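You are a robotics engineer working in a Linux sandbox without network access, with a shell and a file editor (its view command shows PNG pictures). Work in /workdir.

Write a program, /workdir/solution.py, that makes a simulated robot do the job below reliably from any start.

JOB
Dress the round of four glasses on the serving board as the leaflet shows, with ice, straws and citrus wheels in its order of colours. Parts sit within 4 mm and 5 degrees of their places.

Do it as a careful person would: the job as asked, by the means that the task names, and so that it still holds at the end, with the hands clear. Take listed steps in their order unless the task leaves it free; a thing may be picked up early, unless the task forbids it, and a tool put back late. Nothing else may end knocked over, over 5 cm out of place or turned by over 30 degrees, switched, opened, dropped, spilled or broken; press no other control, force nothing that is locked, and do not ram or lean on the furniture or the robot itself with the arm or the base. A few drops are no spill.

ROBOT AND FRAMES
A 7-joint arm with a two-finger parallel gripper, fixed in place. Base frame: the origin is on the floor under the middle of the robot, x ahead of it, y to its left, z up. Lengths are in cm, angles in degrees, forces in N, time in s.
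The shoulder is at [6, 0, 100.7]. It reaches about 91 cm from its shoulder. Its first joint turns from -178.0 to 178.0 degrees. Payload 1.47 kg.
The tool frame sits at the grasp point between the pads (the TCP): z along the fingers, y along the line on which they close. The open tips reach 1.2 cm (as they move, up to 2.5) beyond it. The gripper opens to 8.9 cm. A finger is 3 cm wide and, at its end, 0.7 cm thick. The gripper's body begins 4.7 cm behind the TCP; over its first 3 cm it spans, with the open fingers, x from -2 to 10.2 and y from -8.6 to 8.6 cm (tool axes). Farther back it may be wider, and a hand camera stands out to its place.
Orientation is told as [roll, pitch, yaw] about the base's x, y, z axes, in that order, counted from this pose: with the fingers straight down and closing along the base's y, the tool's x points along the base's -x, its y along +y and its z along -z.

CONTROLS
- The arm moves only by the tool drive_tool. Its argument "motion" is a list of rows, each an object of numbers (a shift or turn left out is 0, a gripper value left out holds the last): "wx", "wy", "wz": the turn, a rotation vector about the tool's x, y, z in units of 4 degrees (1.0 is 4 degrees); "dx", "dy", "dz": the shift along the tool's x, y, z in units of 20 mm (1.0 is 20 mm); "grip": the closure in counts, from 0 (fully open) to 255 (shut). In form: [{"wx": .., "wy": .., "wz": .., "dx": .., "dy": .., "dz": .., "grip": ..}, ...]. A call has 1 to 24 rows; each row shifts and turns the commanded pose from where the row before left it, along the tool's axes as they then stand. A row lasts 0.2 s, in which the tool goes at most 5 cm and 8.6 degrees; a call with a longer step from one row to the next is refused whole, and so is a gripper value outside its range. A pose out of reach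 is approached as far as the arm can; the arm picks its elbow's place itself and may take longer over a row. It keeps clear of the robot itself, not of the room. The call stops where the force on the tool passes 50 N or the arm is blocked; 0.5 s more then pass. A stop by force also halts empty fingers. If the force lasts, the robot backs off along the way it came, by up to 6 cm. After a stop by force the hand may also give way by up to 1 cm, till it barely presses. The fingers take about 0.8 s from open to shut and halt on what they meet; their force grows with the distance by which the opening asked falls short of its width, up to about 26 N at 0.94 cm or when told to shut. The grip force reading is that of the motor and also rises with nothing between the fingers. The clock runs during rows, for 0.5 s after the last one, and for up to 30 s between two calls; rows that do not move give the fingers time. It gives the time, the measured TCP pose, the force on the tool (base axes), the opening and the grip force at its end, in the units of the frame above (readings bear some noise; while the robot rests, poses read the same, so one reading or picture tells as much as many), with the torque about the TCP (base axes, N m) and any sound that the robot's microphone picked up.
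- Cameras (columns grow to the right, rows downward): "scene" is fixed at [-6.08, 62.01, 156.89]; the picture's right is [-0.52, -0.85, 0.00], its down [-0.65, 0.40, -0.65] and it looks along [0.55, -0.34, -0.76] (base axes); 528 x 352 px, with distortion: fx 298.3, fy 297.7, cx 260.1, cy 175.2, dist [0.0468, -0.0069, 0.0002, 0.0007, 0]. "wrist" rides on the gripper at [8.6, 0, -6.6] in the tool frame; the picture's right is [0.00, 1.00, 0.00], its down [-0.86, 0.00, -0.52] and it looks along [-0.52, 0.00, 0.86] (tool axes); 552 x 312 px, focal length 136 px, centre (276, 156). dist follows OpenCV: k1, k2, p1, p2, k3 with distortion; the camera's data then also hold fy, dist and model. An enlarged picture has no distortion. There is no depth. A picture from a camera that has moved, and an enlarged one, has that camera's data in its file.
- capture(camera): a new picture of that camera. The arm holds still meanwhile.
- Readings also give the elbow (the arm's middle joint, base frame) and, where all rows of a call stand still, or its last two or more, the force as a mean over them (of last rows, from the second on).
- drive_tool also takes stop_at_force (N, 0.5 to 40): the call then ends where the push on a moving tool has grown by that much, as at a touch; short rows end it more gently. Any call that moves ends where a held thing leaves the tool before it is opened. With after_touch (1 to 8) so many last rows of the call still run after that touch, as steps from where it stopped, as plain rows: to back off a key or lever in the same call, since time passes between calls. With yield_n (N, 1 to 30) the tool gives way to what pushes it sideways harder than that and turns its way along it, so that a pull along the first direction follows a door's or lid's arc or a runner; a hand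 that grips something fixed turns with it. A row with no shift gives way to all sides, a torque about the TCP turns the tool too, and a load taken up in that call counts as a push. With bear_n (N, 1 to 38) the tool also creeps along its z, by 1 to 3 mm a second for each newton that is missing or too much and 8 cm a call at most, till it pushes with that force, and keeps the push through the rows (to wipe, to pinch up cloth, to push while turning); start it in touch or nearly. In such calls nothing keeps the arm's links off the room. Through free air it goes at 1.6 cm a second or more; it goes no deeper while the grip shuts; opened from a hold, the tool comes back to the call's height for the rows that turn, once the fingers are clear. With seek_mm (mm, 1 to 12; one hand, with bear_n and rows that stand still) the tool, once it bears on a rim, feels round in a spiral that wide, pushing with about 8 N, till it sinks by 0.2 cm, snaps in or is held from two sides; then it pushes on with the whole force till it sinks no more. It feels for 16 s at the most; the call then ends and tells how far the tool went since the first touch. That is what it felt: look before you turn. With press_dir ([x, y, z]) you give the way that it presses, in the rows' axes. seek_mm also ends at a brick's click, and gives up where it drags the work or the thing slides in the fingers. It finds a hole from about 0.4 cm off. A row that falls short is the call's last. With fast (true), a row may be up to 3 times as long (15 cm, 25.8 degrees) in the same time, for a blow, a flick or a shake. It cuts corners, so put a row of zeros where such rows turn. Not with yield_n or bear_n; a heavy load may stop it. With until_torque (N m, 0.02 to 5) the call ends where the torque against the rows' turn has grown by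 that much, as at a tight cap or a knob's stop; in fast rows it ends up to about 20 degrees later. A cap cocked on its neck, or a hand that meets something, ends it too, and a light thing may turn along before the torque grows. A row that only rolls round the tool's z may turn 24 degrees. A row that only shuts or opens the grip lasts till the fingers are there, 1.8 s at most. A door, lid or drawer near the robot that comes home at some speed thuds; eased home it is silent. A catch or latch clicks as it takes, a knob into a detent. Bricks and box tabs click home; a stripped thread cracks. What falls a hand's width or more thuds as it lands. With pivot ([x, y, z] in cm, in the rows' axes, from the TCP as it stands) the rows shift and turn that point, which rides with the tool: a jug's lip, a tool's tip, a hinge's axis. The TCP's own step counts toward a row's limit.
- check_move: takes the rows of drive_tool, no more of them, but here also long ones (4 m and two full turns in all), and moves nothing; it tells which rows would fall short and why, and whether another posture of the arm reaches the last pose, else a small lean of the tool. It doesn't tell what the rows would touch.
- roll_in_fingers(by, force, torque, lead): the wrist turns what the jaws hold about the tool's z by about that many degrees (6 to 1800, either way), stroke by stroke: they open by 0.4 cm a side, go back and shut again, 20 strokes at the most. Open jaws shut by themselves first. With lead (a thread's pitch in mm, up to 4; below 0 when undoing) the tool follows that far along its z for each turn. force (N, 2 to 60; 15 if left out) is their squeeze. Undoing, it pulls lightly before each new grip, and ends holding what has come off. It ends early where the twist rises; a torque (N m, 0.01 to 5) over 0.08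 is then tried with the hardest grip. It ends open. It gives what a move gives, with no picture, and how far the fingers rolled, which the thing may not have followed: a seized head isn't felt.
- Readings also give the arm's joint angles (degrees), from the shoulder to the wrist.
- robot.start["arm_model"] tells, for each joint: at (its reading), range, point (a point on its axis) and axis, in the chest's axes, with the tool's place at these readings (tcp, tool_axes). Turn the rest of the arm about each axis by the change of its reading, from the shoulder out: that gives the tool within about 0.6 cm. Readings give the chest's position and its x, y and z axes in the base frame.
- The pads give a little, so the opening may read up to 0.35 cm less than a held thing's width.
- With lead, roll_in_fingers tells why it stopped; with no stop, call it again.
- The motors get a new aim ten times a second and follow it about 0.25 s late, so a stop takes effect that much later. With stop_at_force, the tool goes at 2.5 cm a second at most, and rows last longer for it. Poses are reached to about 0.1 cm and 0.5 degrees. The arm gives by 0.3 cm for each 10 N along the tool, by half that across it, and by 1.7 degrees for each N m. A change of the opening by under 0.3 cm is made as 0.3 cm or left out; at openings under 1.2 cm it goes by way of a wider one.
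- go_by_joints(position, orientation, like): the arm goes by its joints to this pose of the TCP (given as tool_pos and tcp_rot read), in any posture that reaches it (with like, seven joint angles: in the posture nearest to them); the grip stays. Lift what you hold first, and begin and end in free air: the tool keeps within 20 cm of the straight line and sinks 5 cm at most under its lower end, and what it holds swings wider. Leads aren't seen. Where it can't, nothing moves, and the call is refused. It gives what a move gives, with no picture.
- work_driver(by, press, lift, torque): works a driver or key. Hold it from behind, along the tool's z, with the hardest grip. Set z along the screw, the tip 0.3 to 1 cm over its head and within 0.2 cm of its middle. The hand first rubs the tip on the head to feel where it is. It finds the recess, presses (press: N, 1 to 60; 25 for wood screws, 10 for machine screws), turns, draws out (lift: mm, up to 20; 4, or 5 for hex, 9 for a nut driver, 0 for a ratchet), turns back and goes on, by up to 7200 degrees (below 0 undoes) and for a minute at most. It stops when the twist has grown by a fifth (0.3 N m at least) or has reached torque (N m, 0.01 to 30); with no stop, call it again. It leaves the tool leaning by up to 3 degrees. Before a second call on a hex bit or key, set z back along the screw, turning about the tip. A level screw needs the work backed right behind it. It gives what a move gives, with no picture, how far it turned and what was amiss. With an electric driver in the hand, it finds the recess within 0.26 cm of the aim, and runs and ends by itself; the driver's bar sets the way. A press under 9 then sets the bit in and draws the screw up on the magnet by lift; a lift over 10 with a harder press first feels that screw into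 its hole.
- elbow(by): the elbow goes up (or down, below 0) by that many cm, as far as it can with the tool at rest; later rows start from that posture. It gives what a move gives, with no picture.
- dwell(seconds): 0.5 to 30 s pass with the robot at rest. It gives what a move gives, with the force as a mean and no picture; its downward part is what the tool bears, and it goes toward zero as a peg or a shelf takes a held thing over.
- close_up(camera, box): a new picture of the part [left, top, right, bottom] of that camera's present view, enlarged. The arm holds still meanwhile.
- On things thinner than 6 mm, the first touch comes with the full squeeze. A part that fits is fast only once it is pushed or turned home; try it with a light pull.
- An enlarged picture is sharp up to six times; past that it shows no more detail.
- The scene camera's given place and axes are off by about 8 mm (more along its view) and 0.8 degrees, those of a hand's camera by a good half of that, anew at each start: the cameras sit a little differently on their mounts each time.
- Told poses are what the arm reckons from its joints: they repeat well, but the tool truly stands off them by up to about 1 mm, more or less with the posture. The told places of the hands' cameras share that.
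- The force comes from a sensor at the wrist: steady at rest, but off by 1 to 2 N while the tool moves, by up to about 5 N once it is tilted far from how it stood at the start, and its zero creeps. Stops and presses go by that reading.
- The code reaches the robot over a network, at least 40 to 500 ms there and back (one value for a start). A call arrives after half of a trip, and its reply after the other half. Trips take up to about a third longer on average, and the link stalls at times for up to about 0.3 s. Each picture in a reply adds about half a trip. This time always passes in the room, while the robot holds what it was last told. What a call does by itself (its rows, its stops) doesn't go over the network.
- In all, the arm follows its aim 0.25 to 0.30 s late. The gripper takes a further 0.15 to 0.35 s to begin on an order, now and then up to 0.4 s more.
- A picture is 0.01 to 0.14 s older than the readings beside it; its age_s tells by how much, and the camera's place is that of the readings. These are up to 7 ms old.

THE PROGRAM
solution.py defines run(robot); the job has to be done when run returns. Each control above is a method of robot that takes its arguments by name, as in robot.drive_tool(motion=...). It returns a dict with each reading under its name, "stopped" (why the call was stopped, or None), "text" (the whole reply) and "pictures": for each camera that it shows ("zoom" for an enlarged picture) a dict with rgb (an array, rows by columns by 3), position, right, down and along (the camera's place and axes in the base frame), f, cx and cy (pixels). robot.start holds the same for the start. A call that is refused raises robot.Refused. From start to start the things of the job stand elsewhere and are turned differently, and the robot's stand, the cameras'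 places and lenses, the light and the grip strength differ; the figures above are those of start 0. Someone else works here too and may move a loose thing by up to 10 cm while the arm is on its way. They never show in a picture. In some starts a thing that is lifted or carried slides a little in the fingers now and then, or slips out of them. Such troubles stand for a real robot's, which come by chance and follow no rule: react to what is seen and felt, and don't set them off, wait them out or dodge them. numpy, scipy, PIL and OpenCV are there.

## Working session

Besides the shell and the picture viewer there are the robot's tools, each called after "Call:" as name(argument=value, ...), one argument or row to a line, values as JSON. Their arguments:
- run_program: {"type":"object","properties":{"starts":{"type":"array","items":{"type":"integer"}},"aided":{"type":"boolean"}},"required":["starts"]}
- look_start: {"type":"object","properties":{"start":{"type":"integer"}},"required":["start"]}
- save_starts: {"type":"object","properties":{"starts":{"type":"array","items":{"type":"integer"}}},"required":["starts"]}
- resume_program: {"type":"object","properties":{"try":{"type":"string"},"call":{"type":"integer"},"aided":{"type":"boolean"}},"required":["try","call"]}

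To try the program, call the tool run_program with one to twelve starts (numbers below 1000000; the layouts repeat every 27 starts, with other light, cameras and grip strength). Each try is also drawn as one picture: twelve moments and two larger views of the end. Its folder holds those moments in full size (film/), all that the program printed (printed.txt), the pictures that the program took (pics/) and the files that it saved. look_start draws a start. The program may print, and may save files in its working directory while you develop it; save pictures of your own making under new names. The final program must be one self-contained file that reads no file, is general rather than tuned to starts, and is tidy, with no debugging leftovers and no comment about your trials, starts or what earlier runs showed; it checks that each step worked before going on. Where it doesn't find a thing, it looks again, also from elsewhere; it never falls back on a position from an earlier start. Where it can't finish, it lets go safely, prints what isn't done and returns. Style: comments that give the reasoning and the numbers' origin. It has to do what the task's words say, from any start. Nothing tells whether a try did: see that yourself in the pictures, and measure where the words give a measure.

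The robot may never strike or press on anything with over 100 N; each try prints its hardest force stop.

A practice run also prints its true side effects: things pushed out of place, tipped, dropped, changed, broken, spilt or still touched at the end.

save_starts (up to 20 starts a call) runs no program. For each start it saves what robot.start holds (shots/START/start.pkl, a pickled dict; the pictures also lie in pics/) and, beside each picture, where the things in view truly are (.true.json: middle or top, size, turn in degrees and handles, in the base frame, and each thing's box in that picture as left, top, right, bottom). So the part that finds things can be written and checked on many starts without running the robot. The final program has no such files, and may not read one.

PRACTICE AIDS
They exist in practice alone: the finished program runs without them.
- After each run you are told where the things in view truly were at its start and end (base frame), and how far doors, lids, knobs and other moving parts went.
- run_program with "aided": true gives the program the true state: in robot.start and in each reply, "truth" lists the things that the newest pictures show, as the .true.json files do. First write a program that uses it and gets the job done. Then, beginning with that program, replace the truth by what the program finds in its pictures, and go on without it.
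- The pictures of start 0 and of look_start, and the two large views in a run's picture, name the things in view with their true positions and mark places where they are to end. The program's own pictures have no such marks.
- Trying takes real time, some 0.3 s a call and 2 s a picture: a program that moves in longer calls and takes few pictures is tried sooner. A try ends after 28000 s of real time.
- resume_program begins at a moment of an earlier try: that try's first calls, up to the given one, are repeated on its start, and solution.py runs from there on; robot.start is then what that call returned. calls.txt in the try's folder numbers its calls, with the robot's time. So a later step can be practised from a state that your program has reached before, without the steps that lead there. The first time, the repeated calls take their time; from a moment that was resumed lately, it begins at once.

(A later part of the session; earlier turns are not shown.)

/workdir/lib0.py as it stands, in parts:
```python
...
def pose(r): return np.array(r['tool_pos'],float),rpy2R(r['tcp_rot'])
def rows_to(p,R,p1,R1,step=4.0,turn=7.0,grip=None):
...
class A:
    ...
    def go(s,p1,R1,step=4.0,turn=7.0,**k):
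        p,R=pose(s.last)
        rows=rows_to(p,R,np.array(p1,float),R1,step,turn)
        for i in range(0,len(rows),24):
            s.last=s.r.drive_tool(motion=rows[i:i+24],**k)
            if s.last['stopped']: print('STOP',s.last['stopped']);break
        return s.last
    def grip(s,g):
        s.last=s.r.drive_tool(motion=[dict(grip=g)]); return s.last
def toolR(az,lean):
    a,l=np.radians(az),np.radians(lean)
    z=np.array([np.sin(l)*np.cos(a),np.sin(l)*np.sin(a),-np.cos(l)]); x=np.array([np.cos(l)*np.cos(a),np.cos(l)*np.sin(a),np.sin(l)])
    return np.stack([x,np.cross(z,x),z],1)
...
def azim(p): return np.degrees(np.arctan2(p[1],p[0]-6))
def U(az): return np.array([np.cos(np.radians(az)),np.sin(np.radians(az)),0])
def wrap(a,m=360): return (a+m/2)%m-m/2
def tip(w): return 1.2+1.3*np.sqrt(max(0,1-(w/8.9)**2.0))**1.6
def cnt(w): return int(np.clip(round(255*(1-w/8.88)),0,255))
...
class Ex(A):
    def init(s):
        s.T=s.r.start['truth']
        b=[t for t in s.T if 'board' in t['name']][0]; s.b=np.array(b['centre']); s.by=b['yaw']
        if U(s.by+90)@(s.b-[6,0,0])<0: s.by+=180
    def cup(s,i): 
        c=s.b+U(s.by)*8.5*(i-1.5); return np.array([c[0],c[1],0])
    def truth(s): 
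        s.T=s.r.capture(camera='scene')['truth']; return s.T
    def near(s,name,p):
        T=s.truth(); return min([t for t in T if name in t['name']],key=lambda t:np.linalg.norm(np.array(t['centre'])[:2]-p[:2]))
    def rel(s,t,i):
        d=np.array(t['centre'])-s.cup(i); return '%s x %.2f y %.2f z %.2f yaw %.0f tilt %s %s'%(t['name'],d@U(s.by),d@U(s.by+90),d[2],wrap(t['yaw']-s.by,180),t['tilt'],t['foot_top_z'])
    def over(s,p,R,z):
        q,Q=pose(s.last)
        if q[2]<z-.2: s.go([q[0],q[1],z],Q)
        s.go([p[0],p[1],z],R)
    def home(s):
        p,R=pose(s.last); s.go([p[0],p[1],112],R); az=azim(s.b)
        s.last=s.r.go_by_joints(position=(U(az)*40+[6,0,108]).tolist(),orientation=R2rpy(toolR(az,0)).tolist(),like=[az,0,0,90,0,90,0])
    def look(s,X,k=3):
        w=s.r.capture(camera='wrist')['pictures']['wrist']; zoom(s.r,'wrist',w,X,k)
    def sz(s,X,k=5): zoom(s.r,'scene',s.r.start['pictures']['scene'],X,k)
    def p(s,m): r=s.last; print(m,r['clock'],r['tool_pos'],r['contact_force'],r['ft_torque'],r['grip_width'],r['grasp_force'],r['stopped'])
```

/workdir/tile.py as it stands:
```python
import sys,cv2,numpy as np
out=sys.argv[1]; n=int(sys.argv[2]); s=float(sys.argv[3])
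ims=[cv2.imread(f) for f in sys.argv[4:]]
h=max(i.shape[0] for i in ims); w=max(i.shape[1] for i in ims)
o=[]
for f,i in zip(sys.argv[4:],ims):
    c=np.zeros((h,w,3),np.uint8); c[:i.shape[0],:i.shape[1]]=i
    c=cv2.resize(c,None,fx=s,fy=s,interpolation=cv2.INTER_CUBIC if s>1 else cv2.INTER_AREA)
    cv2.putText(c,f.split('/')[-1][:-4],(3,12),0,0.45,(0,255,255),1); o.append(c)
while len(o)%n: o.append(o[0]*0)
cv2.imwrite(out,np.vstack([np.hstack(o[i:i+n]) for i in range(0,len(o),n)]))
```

View /workdir/v/z.png

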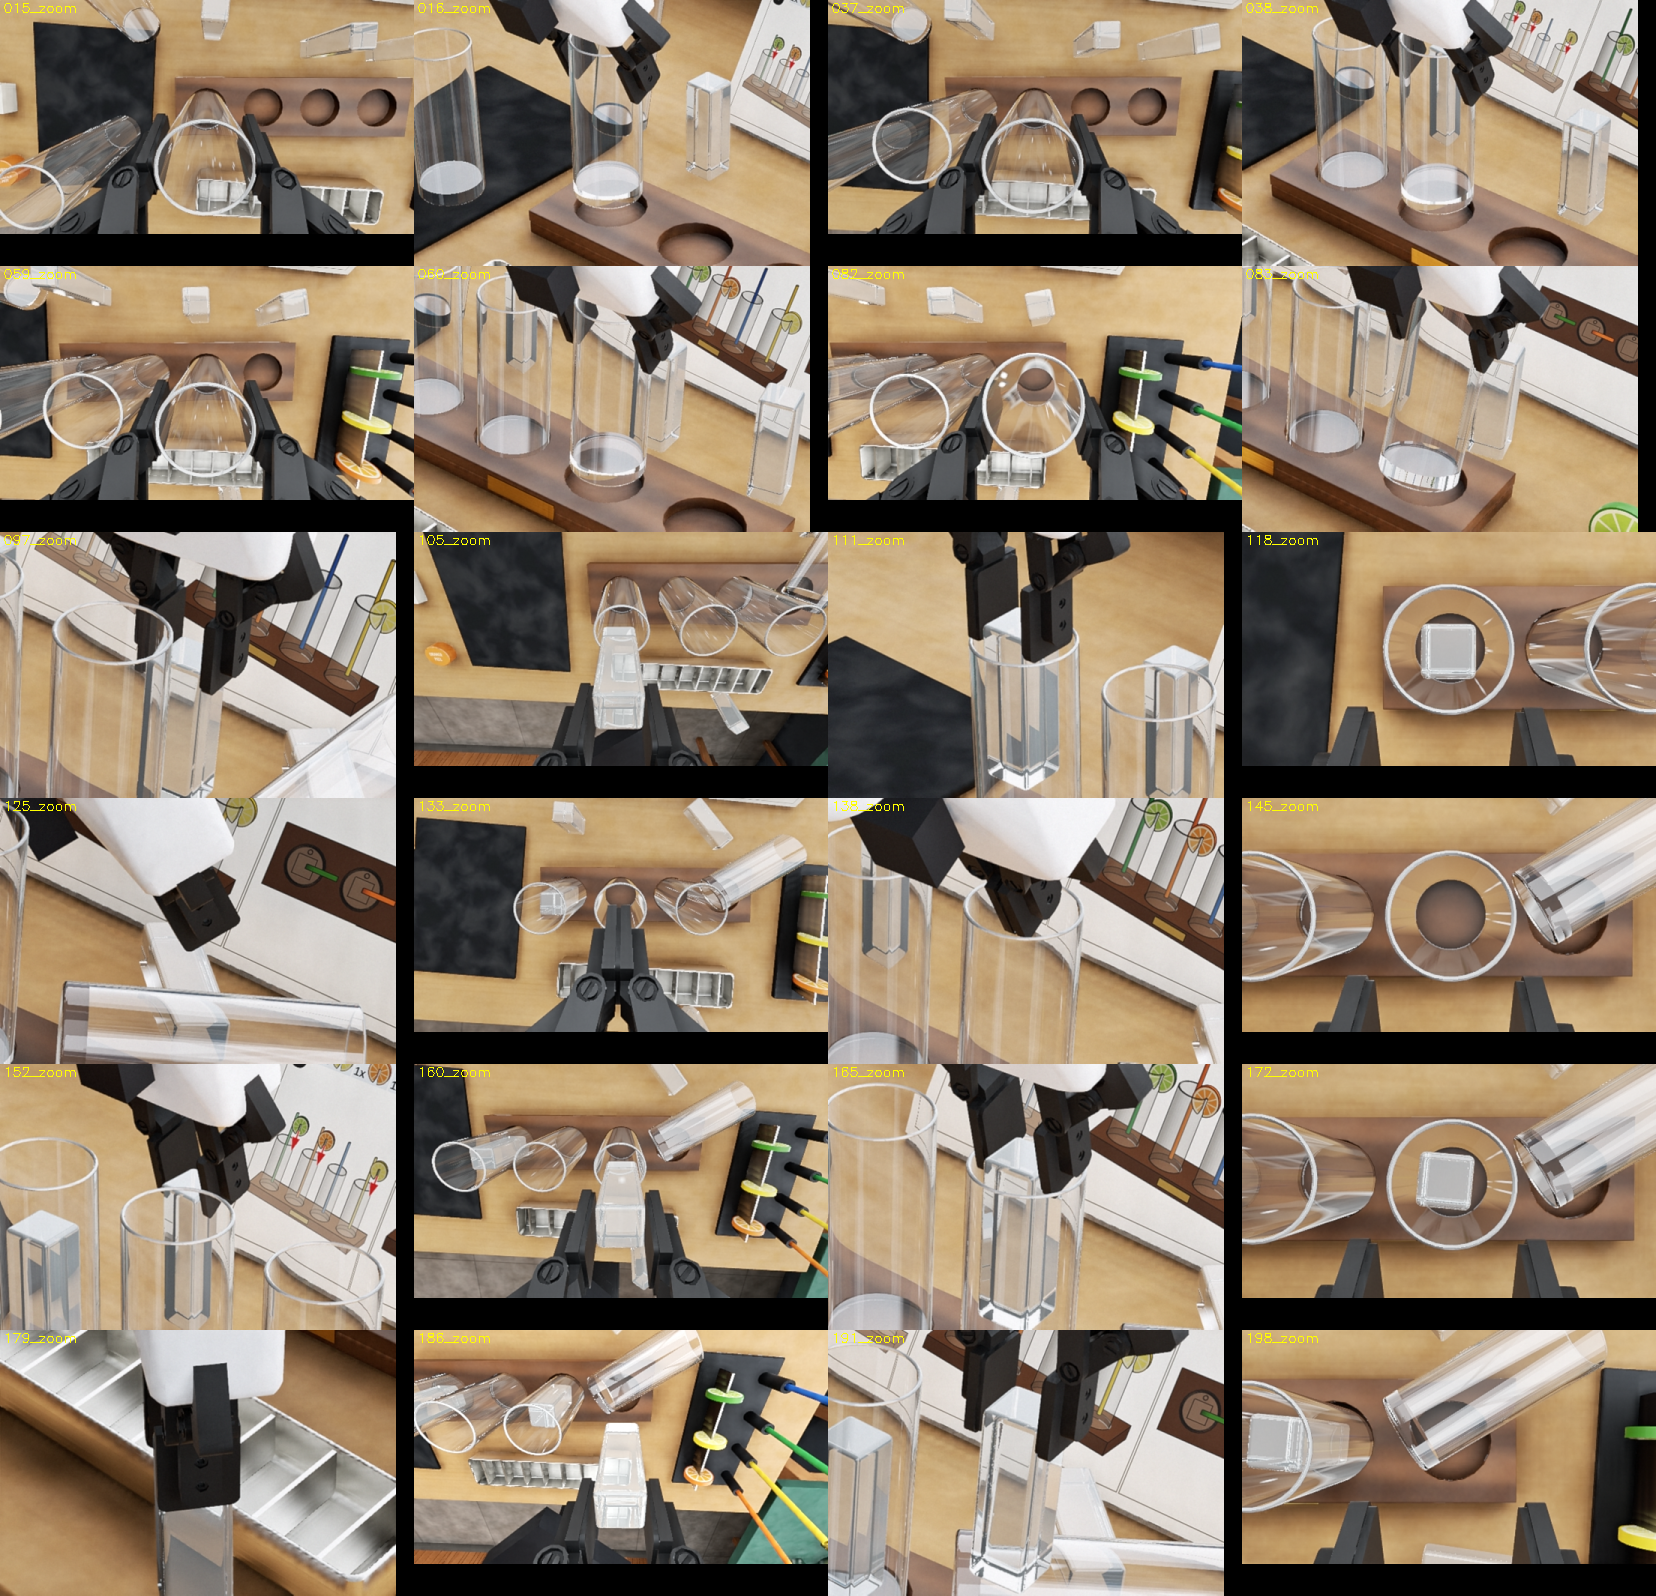

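```bash
cd /workdir; cat lib0.py > solution.py; cat >> solution.py <<'EOF'
import itertools,time
def run(robot):
    a=Ex(robot); a.init(); a.home()
    c=np.array([42.1,57.4,78.4]); t=a.near('ice',c); home=np.array([38.,25.,0])
    c=np.array([35.0,19.5,78.4]); t=a.near('ice',c); home=c*[1,1,0]
    first=True; t0=time.time()
    for lean,dep,op in itertools.product((0,20,40),(.5,1.0),(3.0,3.3,4.2)):
      out=[]
      for rep in range(3):
        c=np.array(t['centre']); top=c+[0,0,4.4]; az=azim(c)+wrap(t['yaw']-azim(c),90); R=toolR(az,lean)
        l=np.radians(lean)
        # lowest pad corner 
        g=top-Z*dep+Z*tip(2.8)
        if lean: g=top-Z*(dep+.4)-R@[-1.5,0,tip(2.8)]-U(az)*(1.0 if lean==20 else .3)
        if first: a.over(g,R,100); first=False
        a.grip(cnt(4.5)); a.go(g,R); a.grip(255)
        sh=(home-c)*[1,1,0]
        a.go(g+Z*4.5+sh,R); robot.dwell(seconds=.5); t1=a.near('ice',c)
        a.last=robot.drive_tool(motion=[dict(grip=cnt(op))]); robot.dwell(seconds=1); t=a.near('ice',c)
        d=np.array(t['centre'])-t1['centre']
        out.append('(%.1f %.1f %.1f | %d t%d,%d w%.2f)'%(d@R[:,0]/np.cos(l)-d[2]*np.tan(l),d@R[:,1],d[2],wrap(t['yaw']-t1['yaw'],90),t1['tilt'],t['tilt'],a.last['grip_width']))
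        if t['tilt']>5 and t['centre'][2]<78: print(out); return
      print(lean,dep,op,' '.join(out))
    print(time.time()-t0)
EOF
```

```text
(no output)
```

Call:
run_program(
  starts=[4],
  aided=true,
)

```text
start 4: the program ran to its end; ended at 21 s after 14 calls; force stops 0; side effects: none; picture: runs/007_start4/film.png
truly, at the start (base frame, cm): serving board middle [43.2, 40.8, 75.1], turned -42.0 degrees; collins glass middle [12.2, 41.3, 80.7], turned 58.0 degrees; long ice block middle [51.6, 45.3, 78.4], turned 140.0 degrees; cocktail straw middle [65.7, 15.3, 84.3], turned 134.0 degrees; lime wheel middle [63.6, 23.1, 78.4], turned -46.0 degrees; collins glass middle [8.2, 54.2, 81.3], turned -152.0 degrees; long ice block middle [58.9, 38.2, 78.4], turned -120.0 degrees; cocktail straw middle [57.1, 6.9, 84.3], turned 134.0 degrees; orange wheel middle [53.6, 13.3, 78.4], turned -46.0 degrees; collins glass middle [20.6, 55.1, 81.3], turned -91.0 degrees; long ice block middle [42.1, 57.4, 78.4], turned -136.0 degrees; cocktail straw middle [69.9, 19.5, 84.3], turned 134.0 degrees; collins glass middle [35.5, 65.8, 81.1], turned -6.0 degrees; long ice block middle [35.0, 19.5, 78.4], turned 6.0 degrees; cocktail straw middle [61.4, 11.1, 84.3], turned 134.0 degrees; lemon wheel middle [58.6, 18.2, 78.4], turned -46.0 degrees
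truly, at the end (base frame, cm): serving board middle [43.2, 40.8, 75.1], turned -42.0 degrees; collins glass middle [12.2, 41.3, 80.7], turned 58.0 degrees; long ice block middle [51.6, 45.3, 78.4], turned 140.0 degrees; cocktail straw middle [65.7, 15.3, 84.3], turned 134.0 degrees; lime wheel middle [63.6, 23.1, 78.4], turned -46.0 degrees; collins glass middle [8.2, 54.2, 81.3], turned -152.0 degrees; long ice block middle [58.9, 38.2, 78.4], turned -120.0 degrees; cocktail straw middle [57.1, 6.9, 84.3], turned 134.0 degrees; orange wheel middle [53.6, 13.3, 78.4], turned -46.0 degrees; collins glass middle [20.6, 55.1, 81.3], turned -91.0 degrees; long ice block middle [42.1, 57.4, 78.4], turned -136.0 degrees; cocktail straw middle [69.9, 19.5, 84.3], turned 134.0 degrees; long ice block middle [29.0, 22.9, 75.4], turned -43.0 degrees; cocktail straw middle [61.4, 11.1, 84.3], turned 134.0 degrees; lemon wheel middle [58.6, 18.2, 78.4], turned -46.0 degrees; ice rack middle [33.2, 29.7, 75.5], turned -45.0 degrees
['(-5.6 -4.0 -7.5 | 41 t0,90 w3.01)']
```

```bash
cd /workdir; cat lib0.py > solution.py; cat >> solution.py <<'EOF'
import itertools,time
def run(robot):
    a=Ex(robot); a.init(); a.home()
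    I=[t for t in a.T if 'ice' in t['name'] and t['tilt']==0 and np.linalg.norm(np.array(t['centre'][:2])-[6,0])<68]
    t=I.pop(); home=np.array(t['centre'])
    first=True; t0=time.time()
    for op,lean,dep in itertools.product((5.0,3.8,3.3),(0,30),(1.0,.6)):
      out=[]
      for rep in range(3):
        c=np.array(t['centre']); top=c+[0,0,4.4]; az=azim(c)+wrap(t['yaw']-azim(c),90); R=toolR(az,lean)
        l=np.radians(lean)
        g=top-Z*dep+Z*tip(2.8)
        if lean: g=top-Z*(dep+.4)-R@[-1.5,0,tip(2.8)]-U(az)*.7
        if first: a.over(g,R,100); first=False
        a.grip(cnt(4.5)); a.go(g,R); a.grip(255)
        sh=(home-c)*[1,1,0]
        a.go(g+Z*4.5+sh,R); robot.dwell(seconds=.5); t1=a.near('ice',c)
        a.last=robot.drive_tool(motion=[dict(grip=cnt(op))]); robot.dwell(seconds=1); t=a.near('ice',c)
        d=np.array(t['centre'])-t1['centre']
        out.append('(%.1f %.1f %.1f | %d t%d,%d)'%(d@U(az),d@R[:,1],d[2],wrap(t['yaw']-t1['yaw'],90),t1['tilt'],t['tilt']))
        if t['tilt']>5:
            if not I: print(op,lean,dep,out); return
            t=I.pop(); home=np.array(t['centre']); first=True
      print(op,lean,dep,' '.join(out))
    print(time.time()-t0)
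EOF
```

```text
(no output)
```

Call:
run_program(
  starts=[14],
  aided=true,
)

```text
start 14: the program ran to its end; ended at 211 s after 153 calls; force stops 0; side effects: none; picture: runs/008_start14/film.png
truly, at the start (base frame, cm): serving board middle [50.0, -7.5, 75.1], turned -90.0 degrees; collins glass middle [39.9, 18.3, 81.3], turned 86.0 degrees; long ice block middle [41.6, -22.8, 78.4], turned 29.0 degrees; cocktail straw middle [59.9, -42.6, 84.3], turned 87.0 degrees; lime wheel middle [64.3, -35.8, 78.4], turned -93.0 degrees; collins glass middle [32.5, 31.3, 81.3], turned -37.0 degrees; long ice block middle [61.9, -6.9, 78.4], turned -158.0 degrees; cocktail straw middle [48.0, -42.0, 84.3], turned 87.0 degrees; orange wheel middle [50.3, -35.1, 78.4], turned -93.0 degrees; collins glass middle [63.6, 8.0, 80.7], turned 142.0 degrees; long ice block middle [26.6, -20.1, 78.4], turned -47.0 degrees; cocktail straw middle [65.9, -42.9, 84.3], turned 87.0 degrees; collins glass middle [63.9, 21.5, 80.7], turned -28.0 degrees; long ice block middle [57.7, -1.1, 78.4], turned 9.0 degrees; cocktail straw middle [54.0, -42.3, 84.3], turned 87.0 degrees; lemon wheel middle [57.3, -35.5, 78.4], turned -93.0 degrees
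truly, at the end (base frame, cm): serving board middle [50.0, -7.5, 75.1], turned -90.0 degrees; collins glass middle [39.9, 18.3, 81.3], turned 86.0 degrees; long ice block middle [40.5, -20.0, 75.4], turned 12.0 degrees; cocktail straw middle [59.9, -42.6, 84.3], turned 87.0 degrees; lime wheel middle [64.3, -35.8, 78.4], turned -93.0 degrees; collins glass middle [32.5, 31.3, 81.3], turned -37.0 degrees; long ice block middle [65.6, -13.6, 75.4], turned -152.0 degrees; orange wheel middle [50.3, -35.1, 78.4], turned -93.0 degrees; collins glass middle [63.6, 8.0, 80.7], turned 142.0 degrees; long ice block middle [27.9, -26.8, 75.4], turned 84.0 degrees; cocktail straw middle [65.9, -42.9, 84.3], turned 87.0 degrees; collins glass middle [63.9, 21.5, 80.7], turned -28.0 degrees; long ice block middle [58.1, -2.0, 75.4], turned 33.0 degrees; lemon wheel middle [57.3, -35.5, 78.4], turned -93.0 degrees; ice rack middle [34.5, -7.5, 75.5], turned -90.0 degrees; garnish stand middle [57.1, -38.5, 77.0], turned -93.0 degrees
5.0 0 1.0 (0.7 -0.4 -4.5 | 4 t0,0) (-0.8 -0.3 -4.5 | 5 t0,0) (0.0 0.0 -4.5 | 0 t0,0)
STOP stopped in row 2: the held thing left the tool; the commanded pose is now the measured one
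5.0 0 0.6 (0.0 0.0 -4.5 | 1 t0,0) (0.0 -0.4 -4.6 | 7 t0,0) (0.0 0.0 0.0 | 0 t0,0)
5.0 30 1.0 (-0.1 -0.0 -4.4 | 0 t0,0) (0.0 0.0 -4.6 | 2 t0,0) (-0.1 1.0 -7.5 | 5 t0,90)
5.0 30 0.6 (0.0 0.0 0.0 | 0 t0,0) (0.0 0.0 0.0 | 0 t0,0) (0.0 0.0 0.0 | 0 t0,0)
3.8 0 1.0 (0.0 0.0 -4.5 | 0 t1,0) (5.8 3.6 -7.5 | 41 t1,90) (0.0 0.0 0.0 | 0 t90,90)
3.8 0 0.6 ['(-3.0 -0.4 -7.5 | -17 t1,90)']
```

```bash
cd /workdir; cat >> lib0.py <<'EOF'
def glasses(a):
    G=[t for t in a.T if 'glass' in t['name']]; G.sort(key=lambda t:t['tilt'])
    for i,t in enumerate(G):
        c=np.array(t['centre']); top=c+[0,0,6.75]; R=toolR(azim(c),25)
        g=top-Z*1.5
        a.over(g,R,104); a.go(g,R); a.grip(255)
        a.go(g+Z*17,R)
        R=toolR(a.by+90,25); q=a.cup(i)
        a.over(q,R,104); a.go(q+Z*89.5,R); t=a.near('glass',q)
        q=q-(np.array(t['centre'])-q)*[1,1,0]; a.go(q+Z*89,R)
        a.go(q+Z*86,R,step=.3,stop_at_force=5)
        a.grip(cnt(7.2)); a.go(q+Z*104,R); a.grip(0); print(a.rel(a.near('glass',q),i))
def ices(a,I,lean=0,dep=1.0,op=4.2):
    for i,t in enumerate(I):
        c=np.array(t['centre']); top=c+[0,0,4.4]; az=azim(c)+wrap(t['yaw']-azim(c),90); R=toolR(az,lean)
        g=top-Z*dep+Z*tip(2.8)
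        a.over(g,R,104); a.grip(cnt(5)); a.go(g,R); a.grip(255)
        a.go(g+Z*18,R); R=toolR(a.by+90,lean); q=a.cup(i)-U(a.by+90)*.1
        a.over(q,R,104); a.go(q+Z*100,R); t=a.near('ice',q)
        q=q-(np.array(t['centre'])-q)*[1,1,0]; a.go(q+Z*100,R)
        a.go(q+Z*91.5,R); a.r.dwell(seconds=.5); print(' pre',a.rel(a.near('ice',q),i))
        a.grip(cnt(op)); a.go(q+Z*100,R); print('END',a.rel(a.nearw('ice',q),i))
def nearw(s,name,p):
    T=s.truth()+s.r.capture(camera='wrist')['truth']
    return min([t for t in T if name in t['name']],key=lambda t:np.linalg.norm(np.array(t['centre'])[:2]-p[:2]))
Ex.nearw=nearw
EOF
sed -i "s/if s.last\['stopped'\]: print('STOP',s.last\['stopped'\]);break/if s.last['stopped']:\n                if 'as much as was asked' not in s.last['stopped']: print('STOP',s.last['stopped'])\n                break/" lib0.py
cat lib0.py > solution.py; cat >> solution.py <<'EOF'
def run(robot):
    a=Ex(robot); a.init(); a.home(); I=[t for t in a.T if 'ice b' in t['name']]
    glasses(a); ices(a,I)
    robot.capture(camera='scene')
EOF
```

```text
(no output)
```

Call:
run_program(
  starts=[18],
  aided=true,
)

```text
start 18: the program ran to its end; ended at 197 s after 130 calls; force stops 0; side effects: none; picture: runs/009_start18/film.png
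truly, at the start (base frame, cm): serving board middle [50.0, -12.5, 75.1], turned -90.0 degrees; collins glass middle [28.5, 11.5, 80.7], turned -49.0 degrees; long ice block middle [28.3, -36.0, 78.4], turned -23.0 degrees; cocktail straw middle [52.7, -46.8, 84.3], turned 106.0 degrees; lime wheel middle [54.7, -39.0, 78.4], turned -74.0 degrees; collins glass middle [43.9, 19.2, 81.3], turned 57.0 degrees; long ice block middle [41.6, -15.8, 78.4], turned -62.0 degrees; cocktail straw middle [41.2, -50.1, 84.3], turned 106.0 degrees; orange wheel middle [41.2, -42.8, 78.4], turned -74.0 degrees; collins glass middle [62.7, 3.3, 80.7], turned -42.0 degrees; long ice block middle [57.9, -11.9, 78.4], turned 64.0 degrees; cocktail straw middle [58.5, -45.2, 84.3], turned 106.0 degrees; collins glass middle [55.5, 19.6, 81.3], turned 38.0 degrees; long ice block middle [25.6, 0.7, 78.4], turned 168.0 degrees; cocktail straw middle [47.0, -48.5, 84.3], turned 106.0 degrees; lemon wheel middle [48.0, -40.9, 78.4], turned -74.0 degrees
truly, at the end (base frame, cm): serving board middle [50.0, -12.5, 75.1], turned -90.0 degrees; collins glass middle [50.1, 0.0, 81.9], turned -76.0 degrees; cocktail straw middle [52.7, -46.8, 84.3], turned 106.0 degrees; lime wheel middle [54.7, -39.0, 78.4], turned -74.0 degrees; collins glass middle [50.1, -8.3, 81.9], turned 30.0 degrees; long ice block middle [49.8, -7.9, 80.8], turned -9.0 degrees; cocktail straw middle [41.2, -50.1, 84.3], turned 106.0 degrees; orange wheel middle [41.2, -42.8, 78.4], turned -74.0 degrees; collins glass middle [50.0, -16.8, 81.9], turned -46.0 degrees; long ice block middle [50.0, -16.5, 80.8], turned 91.0 degrees; cocktail straw middle [58.5, -45.2, 84.3], turned 106.0 degrees; collins glass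 middle [49.9, -25.4, 81.9], turned 16.0 degrees; long ice block middle [49.8, -25.2, 80.8], turned -168.0 degrees; cocktail straw middle [47.0, -48.5, 84.3], turned 106.0 degrees; lemon wheel middle [48.0, -40.9, 78.4], turned -74.0 degrees; garnish stand middle [48.8, -43.8, 77.0], turned -74.0 degrees
collins glass x 0.25 y 0.10 z 81.90 yaw 14 tilt 0 [75.2, 88.7]
collins glass x 0.05 y 0.00 z 81.90 yaw -60 tilt 0 [75.2, 88.7]
collins glass x 0.05 y 0.00 z 81.90 yaw 44 tilt 0 [75.2, 88.7]
collins glass x 0.15 y -0.10 z 81.90 yaw -74 tilt 0 [75.2, 88.7]
 pre long ice block x -0.05 y -0.10 z 85.70 yaw -90 tilt 0 [81.3, 90.1]
END long ice block x -0.05 y -0.10 z 80.80 yaw -90 tilt 0 [76.4, 85.2]
 pre long ice block x -0.05 y -0.20 z 85.70 yaw -90 tilt 1 [81.3, 90.1]
END long ice block x -0.35 y -0.20 z 80.80 yaw 81 tilt 0 [76.4, 85.2]
 pre long ice block x -0.05 y -0.10 z 85.70 yaw 0 tilt 1 [81.3, 90.2]
END long ice block x -0.25 y 0.00 z 80.80 yaw 1 tilt 0 [76.4, 85.2]
 pre long ice block x -0.15 y 0.00 z 85.90 yaw -89 tilt 0 [81.4, 90.3]
END long ice block x -0.05 y -0.20 z 80.80 yaw -78 tilt 0 [76.4, 85.2]
```

```bash
cd /workdir; cat lib0.py > solution.py; cat >> solution.py <<'EOF'
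def run(robot):
    a=Ex(robot); a.b=np.array([50.0,-12.5,75.1]); a.by=-90
    for i,w,F,tw,sh in ((1,0,4,9,(0,0)),(3,1.0,4,-12,(0,0)),(2,0,4,0,(.3,0)),(1,0,8,0,(.3,0)),(0,0,4,0,(0,-.3))):
        q=a.cup(i); R=toolR(a.by+90,0)
        a.over(q,R,97); a.grip(cnt(w)); t=a.nearw('ice',q); print('PRE',a.rel(t,i))
        q=np.array(t['centre'])*[1,1,0]
        a.go(q+Z*89,R); a.go(q+Z*87,R,step=.15,stop_at_force=F); a.p('touch'); a.sz(q+Z*87,6)
        p,_=pose(a.last)
        a.go(p+U(a.by)*sh[0]+U(a.by+90)*sh[1],toolR(a.by+90+tw,0),turn=2,step=.05); a.p('twist'); print('MID',a.rel(a.nearw('ice',q),i))
        p,R=pose(a.last); a.go(p+Z*1,R,step=.2); a.go(p+Z*9,R)
        print('END',a.rel(a.nearw('ice',q),i), a.rel(a.nearw('glass',q),i))
EOF
```

```text
(no output)
```

Call:
resume_program(
  try="009_start18",
  call=130,
  aided=true,
)

```text
start 18: the program ran to its end; ended at 281 s after 84 calls; force stops 0; side effects: none; picture: runs/010_start18/film.png
truly, at the start (base frame, cm): serving board middle [50.0, -12.5, 75.1], turned -90.0 degrees; collins glass middle [28.5, 11.5, 80.7], turned -49.0 degrees; long ice block middle [28.3, -36.0, 78.4], turned -23.0 degrees; cocktail straw middle [52.7, -46.8, 84.3], turned 106.0 degrees; lime wheel middle [54.7, -39.0, 78.4], turned -74.0 degrees; collins glass middle [43.9, 19.2, 81.3], turned 57.0 degrees; long ice block middle [41.6, -15.8, 78.4], turned -62.0 degrees; cocktail straw middle [41.2, -50.1, 84.3], turned 106.0 degrees; orange wheel middle [41.2, -42.8, 78.4], turned -74.0 degrees; collins glass middle [62.7, 3.3, 80.7], turned -42.0 degrees; long ice block middle [57.9, -11.9, 78.4], turned 64.0 degrees; cocktail straw middle [58.5, -45.2, 84.3], turned 106.0 degrees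; collins glass middle [55.5, 19.6, 81.3], turned 38.0 degrees; long ice block middle [25.6, 0.7, 78.4], turned 168.0 degrees; cocktail straw middle [47.0, -48.5, 84.3], turned 106.0 degrees; lemon wheel middle [48.0, -40.9, 78.4], turned -74.0 degrees
truly, at the end (base frame, cm): serving board middle [50.0, -12.5, 75.1], turned -90.0 degrees; collins glass middle [50.1, 0.0, 81.9], turned -76.0 degrees; long ice block middle [49.8, 0.3, 80.8], turned 0.0 degrees; cocktail straw middle [52.7, -46.8, 84.3], turned 106.0 degrees; lime wheel middle [54.7, -39.0, 78.4], turned -74.0 degrees; collins glass middle [50.1, -8.3, 81.9], turned 30.0 degrees; long ice block middle [49.9, -7.9, 80.8], turned -9.0 degrees; cocktail straw middle [41.2, -50.1, 84.3], turned 106.0 degrees; orange wheel middle [41.2, -42.8, 78.4], turned -74.0 degrees; collins glass middle [50.0, -16.8, 81.9], turned -46.0 degrees; long ice block middle [50.0, -16.5, 80.8], turned 91.0 degrees; cocktail straw middle [58.5, -45.2, 84.3], turned 106.0 degrees; collins glass middle [49.9, -25.4, 81.9], turned 16.0 degrees; long ice block middle [49.8, -25.2, 80.8], turned -169.0 degrees; cocktail straw middle [47.0, -48.5, 84.3], turned 106.0 degrees; lemon wheel middle [48.0, -40.9, 78.4], turned -74.0 degrees
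76.4, 85.2]
END long ice block x -0.35 y -0.20 z 80.80 yaw 81 tilt 0 [76.4, 85.2] collins glass x 0.05 y 0.10 z 81.90 yaw -60 tilt 0 [75.2, 88.7]
PRE long ice block x -0.05 y -0.20 z 80.80 yaw -78 tilt 0 [76.4, 85.2]
touch 223.6 [49.84, -25.2, 87.72] [-0.1, 0.1, 1.4] [0.05, 0.09, -0.02] 1.0 0.1 stopped in row 12: the force on the tool changed by as much as was asked; the commanded pose now lies on the row's line, as far along as the tool got
twist 226.0 [49.85, -25.2, 87.72] [0.4, 0.3, -0.2] [-0.03, 0.08, -0.01] 1.0 0.2 None
MID long ice block x -0.05 y -0.20 z 80.80 yaw -79 tilt 0 [76.4, 85.2]
END long ice block x -0.05 y -0.20 z 80.80 yaw -79 tilt 0 [76.4, 85.2] collins glass x 0.15 y -0.10 z 81.90 yaw -74 tilt 0 [75.2, 88.7]
PRE long ice block x -0.25 y 0.00 z 80.80 yaw 1 tilt 0 [76.4, 85.2]
touch 240.2 [50.03, -16.57, 87.63] [-0.3, 0.0, 1.7] [0.02, 0.08, -0.03] 0.0 20.7 stopped in row 13: the force on the tool changed by as much as was asked; the commanded pose now lies on the row's line, as far along as the tool got
twist 242.8 [49.99, -16.8, 87.65] [0.5, 0.2, -0.2] [-0.01, 0.08, -0.02] 0.0 20.8 None
MID long ice block x -0.25 y 0.00 z 80.80 yaw 1 tilt 0 [76.4, 85.2]
END long ice block x -0.25 y 0.00 z 80.80 yaw 1 tilt 0 [76.4, 85.2] collins glass x 0.05 y 0.00 z 81.90 yaw 44 tilt 0 [75.2, 88.7]
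PRE long ice block x -0.35 y -0.20 z 80.80 yaw 81 tilt 0 [76.4, 85.2]
touch 256.7 [49.81, -7.96, 87.64] [0.3, 0.2, 0.3] [-0.01, 0.09, -0.02] 0.0 20.9 stopped in row 13: the force on the tool changed by as much as was asked; the commanded pose now lies on the row's line, as far along as the tool got
twist 259.1 [49.81, -8.2, 87.63] [0.4, 0.0, -0.3] [0.02, 0.07, -0.02] 0.0 20.8 None
MID long ice block x -0.35 y -0.10 z 80.80 yaw 81 tilt 0 [76.4, 85.2]
END long ice block x -0.35 y -0.10 z 80.80 yaw 81 tilt 0 [76.4, 85.2] collins glass x 0.05 y 0.10 z 81.90 yaw -60 tilt 0 [75.2, 88.7]
PRE long ice block x -0.05 y -0.10 z 80.80 yaw -89 tilt 0 [76.4, 85.2]
touch 273.0 [49.91, 0.28, 87.63] [0.3, 0.2, 0.2] [-0.01, 0.08, -0.04] 0.0 20.8 stopped in row 12: the force on the tool changed by as much as was asked; the commanded pose now lies on the row's line, as far along as the tool got
twist 275.3 [49.55, 0.26, 87.62] [0.3, 0.1, -0.2] [-0.01, 0.06, -0.02] 0.0 20.6 None
MID long ice block x -0.05 y -0.20 z 80.80 yaw -90 tilt 0 [76.4, 85.2]
END long ice block x -0.05 y -0.20 z 80.80 yaw -90 tilt 0 [76.4, 85.2] collins glass x 0.25 y 0.10 z 81.90 yaw 14 tilt 0 [75.2, 88.7]
```

```bash
cd /workdir; cat lib0.py > solution.py; cat >> solution.py <<'EOF'
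def run(robot):
    a=Ex(robot); a.b=np.array([50.0,-12.5,75.1]); a.by=-90
    def n(q): return min([t for t in robot.capture(camera='wrist')['truth'] if 'ice' in t['name']],key=lambda t:np.linalg.norm(np.array(t['centre'])[:2]-q[:2]))
    for i,w,F,tw,sh in ((1,0,.15,9,(0,0)),(3,1.0,.15,-12,(0,0)),(2,0,.15,0,(.3,0)),(1,1.0,.15,0,(.3,0)),(0,0,.25,0,(0,-.3))):
        q=a.cup(i); R=toolR(a.by+90,0)
        a.over(q,R,97); a.grip(cnt(w)); t=a.nearw('ice',q); print('PRE',a.rel(t,i)[14:-14])
        q=np.array(t['centre'])*[1,1,0]
        a.go(q+Z*89,R); a.go(q+Z*87,R,step=.15,stop_at_force=2); 
        p,_=pose(a.last); a.go(p-Z*F,R); print(a.last['contact_force'],end=' '); 
        rows=rows_to(p,R,p+U(a.by)*sh[0]+U(a.by+90)*sh[1],toolR(a.by+90+tw,0),turn=2,step=.05)
        a.last=robot.drive_tool(motion=rows); print(a.last['contact_force'],a.last['ft_torque']); print('MID',a.rel(a.nearw('ice',q),i)[14:-14])
        p,R=pose(a.last); a.go(p+Z*1,R,step=.2); a.go(p+Z*9,R)
        print('END',a.rel(a.nearw('ice',q),i)[14:-14], a.rel(a.nearw('glass',q),i)[8:-14])
EOF
```

```text
(no output)
```

Call:
resume_program(
  try="009_start18",
  call=130,
  aided=true,
)

```text
start 18: the program ran to its end; ended at 285 s after 83 calls; force stops 0; side effects: none; picture: runs/011_start18/film.png
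truly, at the start (base frame, cm): serving board middle [50.0, -12.5, 75.1], turned -90.0 degrees; collins glass middle [28.5, 11.5, 80.7], turned -49.0 degrees; long ice block middle [28.3, -36.0, 78.4], turned -23.0 degrees; cocktail straw middle [52.7, -46.8, 84.3], turned 106.0 degrees; lime wheel middle [54.7, -39.0, 78.4], turned -74.0 degrees; collins glass middle [43.9, 19.2, 81.3], turned 57.0 degrees; long ice block middle [41.6, -15.8, 78.4], turned -62.0 degrees; cocktail straw middle [41.2, -50.1, 84.3], turned 106.0 degrees; orange wheel middle [41.2, -42.8, 78.4], turned -74.0 degrees; collins glass middle [62.7, 3.3, 80.7], turned -42.0 degrees; long ice block middle [57.9, -11.9, 78.4], turned 64.0 degrees; cocktail straw middle [58.5, -45.2, 84.3], turned 106.0 degrees; collins glass middle [55.5, 19.6, 81.3], turned 38.0 degrees; long ice block middle [25.6, 0.7, 78.4], turned 168.0 degrees; cocktail straw middle [47.0, -48.5, 84.3], turned 106.0 degrees; lemon wheel middle [48.0, -40.9, 78.4], turned -74.0 degrees
truly, at the end (base frame, cm): serving board middle [50.0, -12.5, 75.1], turned -90.0 degrees; collins glass middle [50.1, 0.0, 81.9], turned -76.0 degrees; long ice block middle [49.7, 0.3, 80.8], turned 1.0 degrees; cocktail straw middle [52.7, -46.8, 84.3], turned 106.0 degrees; lime wheel middle [54.7, -39.0, 78.4], turned -74.0 degrees; collins glass middle [50.2, -8.2, 81.9], turned 36.0 degrees; long ice block middle [50.0, -8.2, 80.8], turned 2.0 degrees; cocktail straw middle [41.2, -50.1, 84.3], turned 106.0 degrees; orange wheel middle [41.2, -42.8, 78.4], turned -74.0 degrees; collins glass middle [50.0, -16.8, 81.9], turned -46.0 degrees; long ice block middle [49.9, -16.8, 80.8], turned 91.0 degrees; cocktail straw middle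 [58.5, -45.2, 84.3], turned 106.0 degrees; collins glass middle [49.9, -25.4, 81.9], turned 16.0 degrees; long ice block middle [49.8, -25.1, 80.8], turned -180.0 degrees; cocktail straw middle [47.0, -48.5, 84.3], turned 106.0 degrees; lemon wheel middle [48.0, -40.9, 78.4], turned -74.0 degrees
PRE  x -0.35 y -0.20 z 80.80 yaw 81 tilt 
[0.1, -0.2, 2.0] [0.0, 0.0, 2.4] [0.02, 0.07, -0.02]
MID  x -0.25 y -0.10 z 80.80 yaw 87 tilt 
END  x -0.25 y -0.10 z 80.80 yaw 87 tilt  glass x 0.05 y 0.10 z 81.90 yaw -60 tilt 
PRE  x -0.05 y -0.20 z 80.80 yaw -78 tilt 
[0.6, -0.2, 2.3] [0.1, 0.1, 4.2] [0.03, 0.14, 0.0]
MID  x -0.15 y -0.20 z 80.80 yaw -90 tilt 
END  x -0.15 y -0.20 z 80.80 yaw -90 tilt  glass x 0.15 y -0.10 z 81.90 yaw -74 tilt 
PRE  x -0.25 y 0.00 z 80.80 yaw 1 tilt 
[0.3, 0.0, 2.0] [0.3, 0.9, 4.0] [0.02, 0.11, -0.04]
MID  x -0.05 y 0.00 z 80.80 yaw 1 tilt 
END  x 0.05 y -0.10 z 80.80 yaw 1 tilt  glass x 0.05 y 0.00 z 81.90 yaw 44 tilt 
PRE  x -0.25 y -0.10 z 80.80 yaw 87 tilt 
[0.6, -0.7, 3.8] [0.3, 1.0, 3.6] [0.03, 0.1, -0.04]
MID  x -0.15 y 0.10 z 80.80 yaw -88 tilt 
END  x -0.05 y 0.00 z 80.80 yaw -88 tilt  glass x -0.05 y 0.20 z 81.90 yaw -54 tilt 
PRE  x -0.05 y -0.10 z 80.80 yaw -89 tilt 
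[0.2, -0.1, 3.3] [2.1, -0.1, 2.8] [0.0, 0.05, -0.03]
MID  x -0.05 y -0.30 z 80.80 yaw -89 tilt 
END  x -0.05 y -0.30 z 80.80 yaw -89 tilt  glass x 0.25 y 0.10 z 81.90 yaw 14 tilt
```

```bash
cd /workdir; tail -1 runs/011_start18/calls.txt; cat lib0.py > solution.py; cat >> solution.py <<'EOF'
def run(robot):
    a=Ex(robot); a.b=np.array([50.0,-12.5,75.1]); a.by=-90
    S=[(52.7,-46.8),(41.2,-50.1),(58.5,-45.2),(47.0,-48.5)]
    f=lambda t,i:a.rel(t,i)[8:]
    for i,(s,yf,lean) in enumerate(zip(S,(1.95,1.85,2.1,1.95),(0,1.6,-3,0))):
        c=np.array([s[0],s[1],93.8]); R=toolR(-74,0)
        a.over(c,R,108); a.grip(cnt(3)); a.go(c+Z*6,R); a.look(c,2); a.go(c,R); a.grip(cnt(.5) if i%2 else 255); a.p('grip')
        a.go(c+Z*6,R,step=1); a.go(c+Z*16,R); q=a.cup(i)+U(a.by+90)*yf; R=toolR(a.by+90,0)
        a.over(q,R,110); t=a.nearw('straw',q); print('held',f(t,i)); a.look(q+Z*98,1.5)
        q=q-(np.array(t['centre'])-q)*[1,1,0]*1.5; a.go(q+Z*110,R)
        a.go(q+Z*105.5,R); a.look(q+Z*87,4); a.go(q+Z*103,R,step=.4,stop_at_force=2); a.go(q+Z*96.5,R,step=1); a.go(q+Z*94.5,R,step=.15,stop_at_force=1.5); a.p('touch')
        p,_=pose(a.last)
        if lean: 
            Q=Rot.from_rotvec(-U(a.by)*np.radians(lean)).as_matrix(); foot=p-Z*19; p=foot+Q@(p-foot); R=Q@R; a.go(p,R,step=.2)
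        print('pre',f(a.nearw('straw',q),i)); a.grip(cnt(1.3)); print('rel',f(a.nearw('straw',q),i)); a.go(p+Z*8,R,step=1); print('END',f(a.nearw('straw',q),i))
    for i,n in ((0,'lime'),(1,'orange'),(3,'lemon')):
        c=np.array({'lime':[54.7,-39.0,78.4],'orange':[41.2,-42.8,78.4],'lemon':[48.0,-40.9,78.4]}[n]); R=toolR(-74+180,0) if i==5 else toolR(-74,0)
        a.over(c,R,104); a.grip(cnt(3)); a.go(c+Z*12,R); a.look(c,3); a.go(c+Z*3.2,R); a.sz(c,6); a.grip(255); a.p('grip')
        a.go(c+Z*7,R,step=1); q=a.cup(i)+U(a.by)*2.65; R=toolR(a.by,0); a.over(q,R,104); a.go(q+Z*95,R); a.look(q+Z*90,2); t=a.nearw(n,q); print('held',f(t,i))
        a.go(q+Z*91,R,step=.15,stop_at_force=1.5); a.p('touch'); print('pre',f(a.nearw(n,q),i)); a.sz(q+Z*90,6); p,_=pose(a.last)
        a.grip(cnt(1.5)); a.go(p+Z*10,R,step=1); print('END',f(a.nearw(n,q),i))
    robot.dwell(seconds=20)
    for i in range(4):
        q=a.cup(i); a.go(q+Z*103-U(a.by+90)*3.9,toolR(a.by+90,31)); a.look(q+Z*88,4)
        for n in ('straw','wheel','ice'): print('FIN',f(a.nearw(n,q),i))
EOF
```

```text
213 284.5 s capture
```

Call:
resume_program(
  try="011_start18",
  call=213,
  aided=true,
)

```text
start 18: the program crashed; ended at 445 s after 133 calls; force stops 0; side effects: hb straw0 broken; hb straw2 broken; picture: runs/012_start18/film.png
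truly, at the start (base frame, cm): serving board middle [50.0, -12.5, 75.1], turned -90.0 degrees; collins glass middle [28.5, 11.5, 80.7], turned -49.0 degrees; long ice block middle [28.3, -36.0, 78.4], turned -23.0 degrees; cocktail straw middle [52.7, -46.8, 84.3], turned 106.0 degrees; lime wheel middle [54.7, -39.0, 78.4], turned -74.0 degrees; collins glass middle [43.9, 19.2, 81.3], turned 57.0 degrees; long ice block middle [41.6, -15.8, 78.4], turned -62.0 degrees; cocktail straw middle [41.2, -50.1, 84.3], turned 106.0 degrees; orange wheel middle [41.2, -42.8, 78.4], turned -74.0 degrees; collins glass middle [62.7, 3.3, 80.7], turned -42.0 degrees; long ice block middle [57.9, -11.9, 78.4], turned 64.0 degrees; cocktail straw middle [58.5, -45.2, 84.3], turned 106.0 degrees; collins glass middle [55.5, 19.6, 81.3], turned 38.0 degrees; long ice block middle [25.6, 0.7, 78.4], turned 168.0 degrees; cocktail straw middle [47.0, -48.5, 84.3], turned 106.0 degrees; lemon wheel middle [48.0, -40.9, 78.4], turned -74.0 degrees
truly, at the end (base frame, cm): serving board middle [50.0, -12.5, 75.1], turned -90.0 degrees; collins glass middle [50.1, 0.0, 81.9], turned -76.0 degrees; cocktail straw middle [51.4, -1.4, 85.8], turned -179.0 degrees; lime wheel middle [54.0, -37.3, 78.4], turned -69.0 degrees; collins glass middle [50.2, -8.2, 81.9], turned 35.0 degrees; cocktail straw middle [52.1, -8.2, 85.9], turned 179.0 degrees; orange wheel middle [40.9, -42.2, 78.4], turned -69.0 degrees; collins glass middle [57.9, -15.9, 78.2], turned -98.0 degrees; long ice block middle [65.3, -16.0, 76.1], turned 89.0 degrees; cocktail straw middle [70.7, -12.3, 76.2], turned -49.0 degrees; collins glass middle [57.8, -25.4, 78.2], turned 134.0 degrees; long ice block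 middle [70.3, -26.1, 75.4], turned 179.0 degrees; lemon wheel middle [47.5, -39.7, 78.4], turned -69.0 degrees; garnish stand middle [48.5, -42.5, 77.0], turned -69.0 degrees; ice rack middle [34.5, -12.5, 75.5], turned -90.0 degrees; highball leaflet middle [80.0, -4.1, 87.3], turned -93.0 degrees
commanded pose now lies on the row's line, as far along as the tool got
pre  straw x 0.25 y 1.70 z 85.90 yaw -90 tilt 2 [76.4, 95.4]
rel  straw x 0.45 y 1.50 z 85.90 yaw 89 tilt 3 [76.4, 95.4]
END  straw x 0.45 y 1.50 z 85.90 yaw 89 tilt 3 [76.4, 95.4]
grip 333.4 [41.16, -50.07, 93.74] [0.3, 0.0, -0.3] [0.02, 0.06, -0.02] 0.64 5.8 None
held  straw x -0.05 y 1.80 z 100.60 yaw 89 tilt 0 [91.1, 110.1]
touch 352.8 [51.96, -8.33, 95.35] [0.1, -0.2, 0.1] [0.06, 0.05, -0.03] 0.64 4.6 stopped in row 10: the force on the tool changed by as much as was asked; the commanded pose now lies on the row's line, as far along as the tool got
pre  straw x -0.05 y 2.10 z 85.90 yaw 89 tilt 3 [76.4, 95.4]
rel  straw x -0.05 y 2.10 z 85.90 yaw 89 tilt 3 [76.4, 95.4]
END  straw x -0.05 y 2.10 z 85.90 yaw 89 tilt 3 [76.4, 95.4]
grip 372.6 [58.41, -45.24, 93.86] [0.3, 0.0, 1.2] [0.03, 0.05, -0.03] 0.32 22.5 None
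held  straw x -0.05 y 3.00 z 100.40 yaw -90 tilt 6 [90.9, 109.9]
touch 389.5 [51.09, -16.76, 98.03] [0.8, 0.0, 2.1] [0.03, -0.07, -0.04] 0.28 22.6 stopped in row 1: the force on the tool changed by as much as was asked; the commanded pose now lies on the row's line, as far along as the tool got
pre  straw x -0.05 y 3.00 z 92.90 yaw -90 tilt 19 [83.9, 102.0]
rel  straw x -8.55 y 2.10 z 85.90 yaw 89 tilt 3 [76.4, 95.4]
END  straw x -8.55 y 2.10 z 85.90 yaw 89 tilt 3 [76.4, 95.4]
grip 407.9 [47.04, -48.47, 93.8] [0.6, 0.2, -0.5] [0.0, 0.0, -0.03] 0.64 5.9 None
held  straw x -0.05 y 1.00 z 100.50 yaw -90 tilt 0 [91.0, 110.0]
touch 429.4 [53.39, -25.36, 94.45] [0.4, 0.1, -0.4] [0.01, 0.07, -0.03] 0.64 5.2 None
pre  straw x 0.05 y 5.10 z 90.00 yaw -90 tilt 32 [81.8, 98.3]
rel  straw x 0.25 y 4.00 z 82.20 yaw 34 tilt 77 [79.6, 84.8]
END  straw x 0.25 y 4.00 z 82.20 yaw 34 tilt 77 [79.6, 84.8]
Traceback (most recent call last):
  File "solution.py", line 113, in run
    a.over(c,R,104); a.grip(cnt(3)); a.go(c+Z*12,R); a.look(c,3); a.go(c+Z*3.2,R); a.sz(c,6); a.grip(255); a.p('grip')
                                                                                   ~~~~^^^^^
  File "solution.py", line 68, in sz
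    def sz(s,X,k=5): zoom(s.r,'scene',s.r.start['pictures']['scene'],X,k)
                                      ~~~~~~~~~~~~~~~~~~~~~^^^^^^^^^
KeyError: 'scene'
```

```bash
cd /workdir; cut -c1-110 runs/012_start18/printed.txt | head -4; P=(runs/012_start18/pics/*zoom.png); echo ${#P[@]}; python3 tile.py v/z.png 3 0.8 ${P[@]:0:12}
```

```text
grip 296.0 [52.63, -46.86, 93.68] [0.4, -0.1, -0.2] [0.04, 0.06, -0.03] 0.36 23.4 None
held  straw x -0.15 y 2.30 z 100.60 yaw 89 tilt 2 [91.1, 110.1]
touch 316.1 [51.44, -0.07, 95.27] [0.3, 0.1, 0.3] [-0.01, 0.05, -0.03] 0.32 23.0 stopped in row 11: the force 
pre  straw x 0.25 y 1.70 z 85.90 yaw -90 tilt 2 [76.4, 95.4]
13
```

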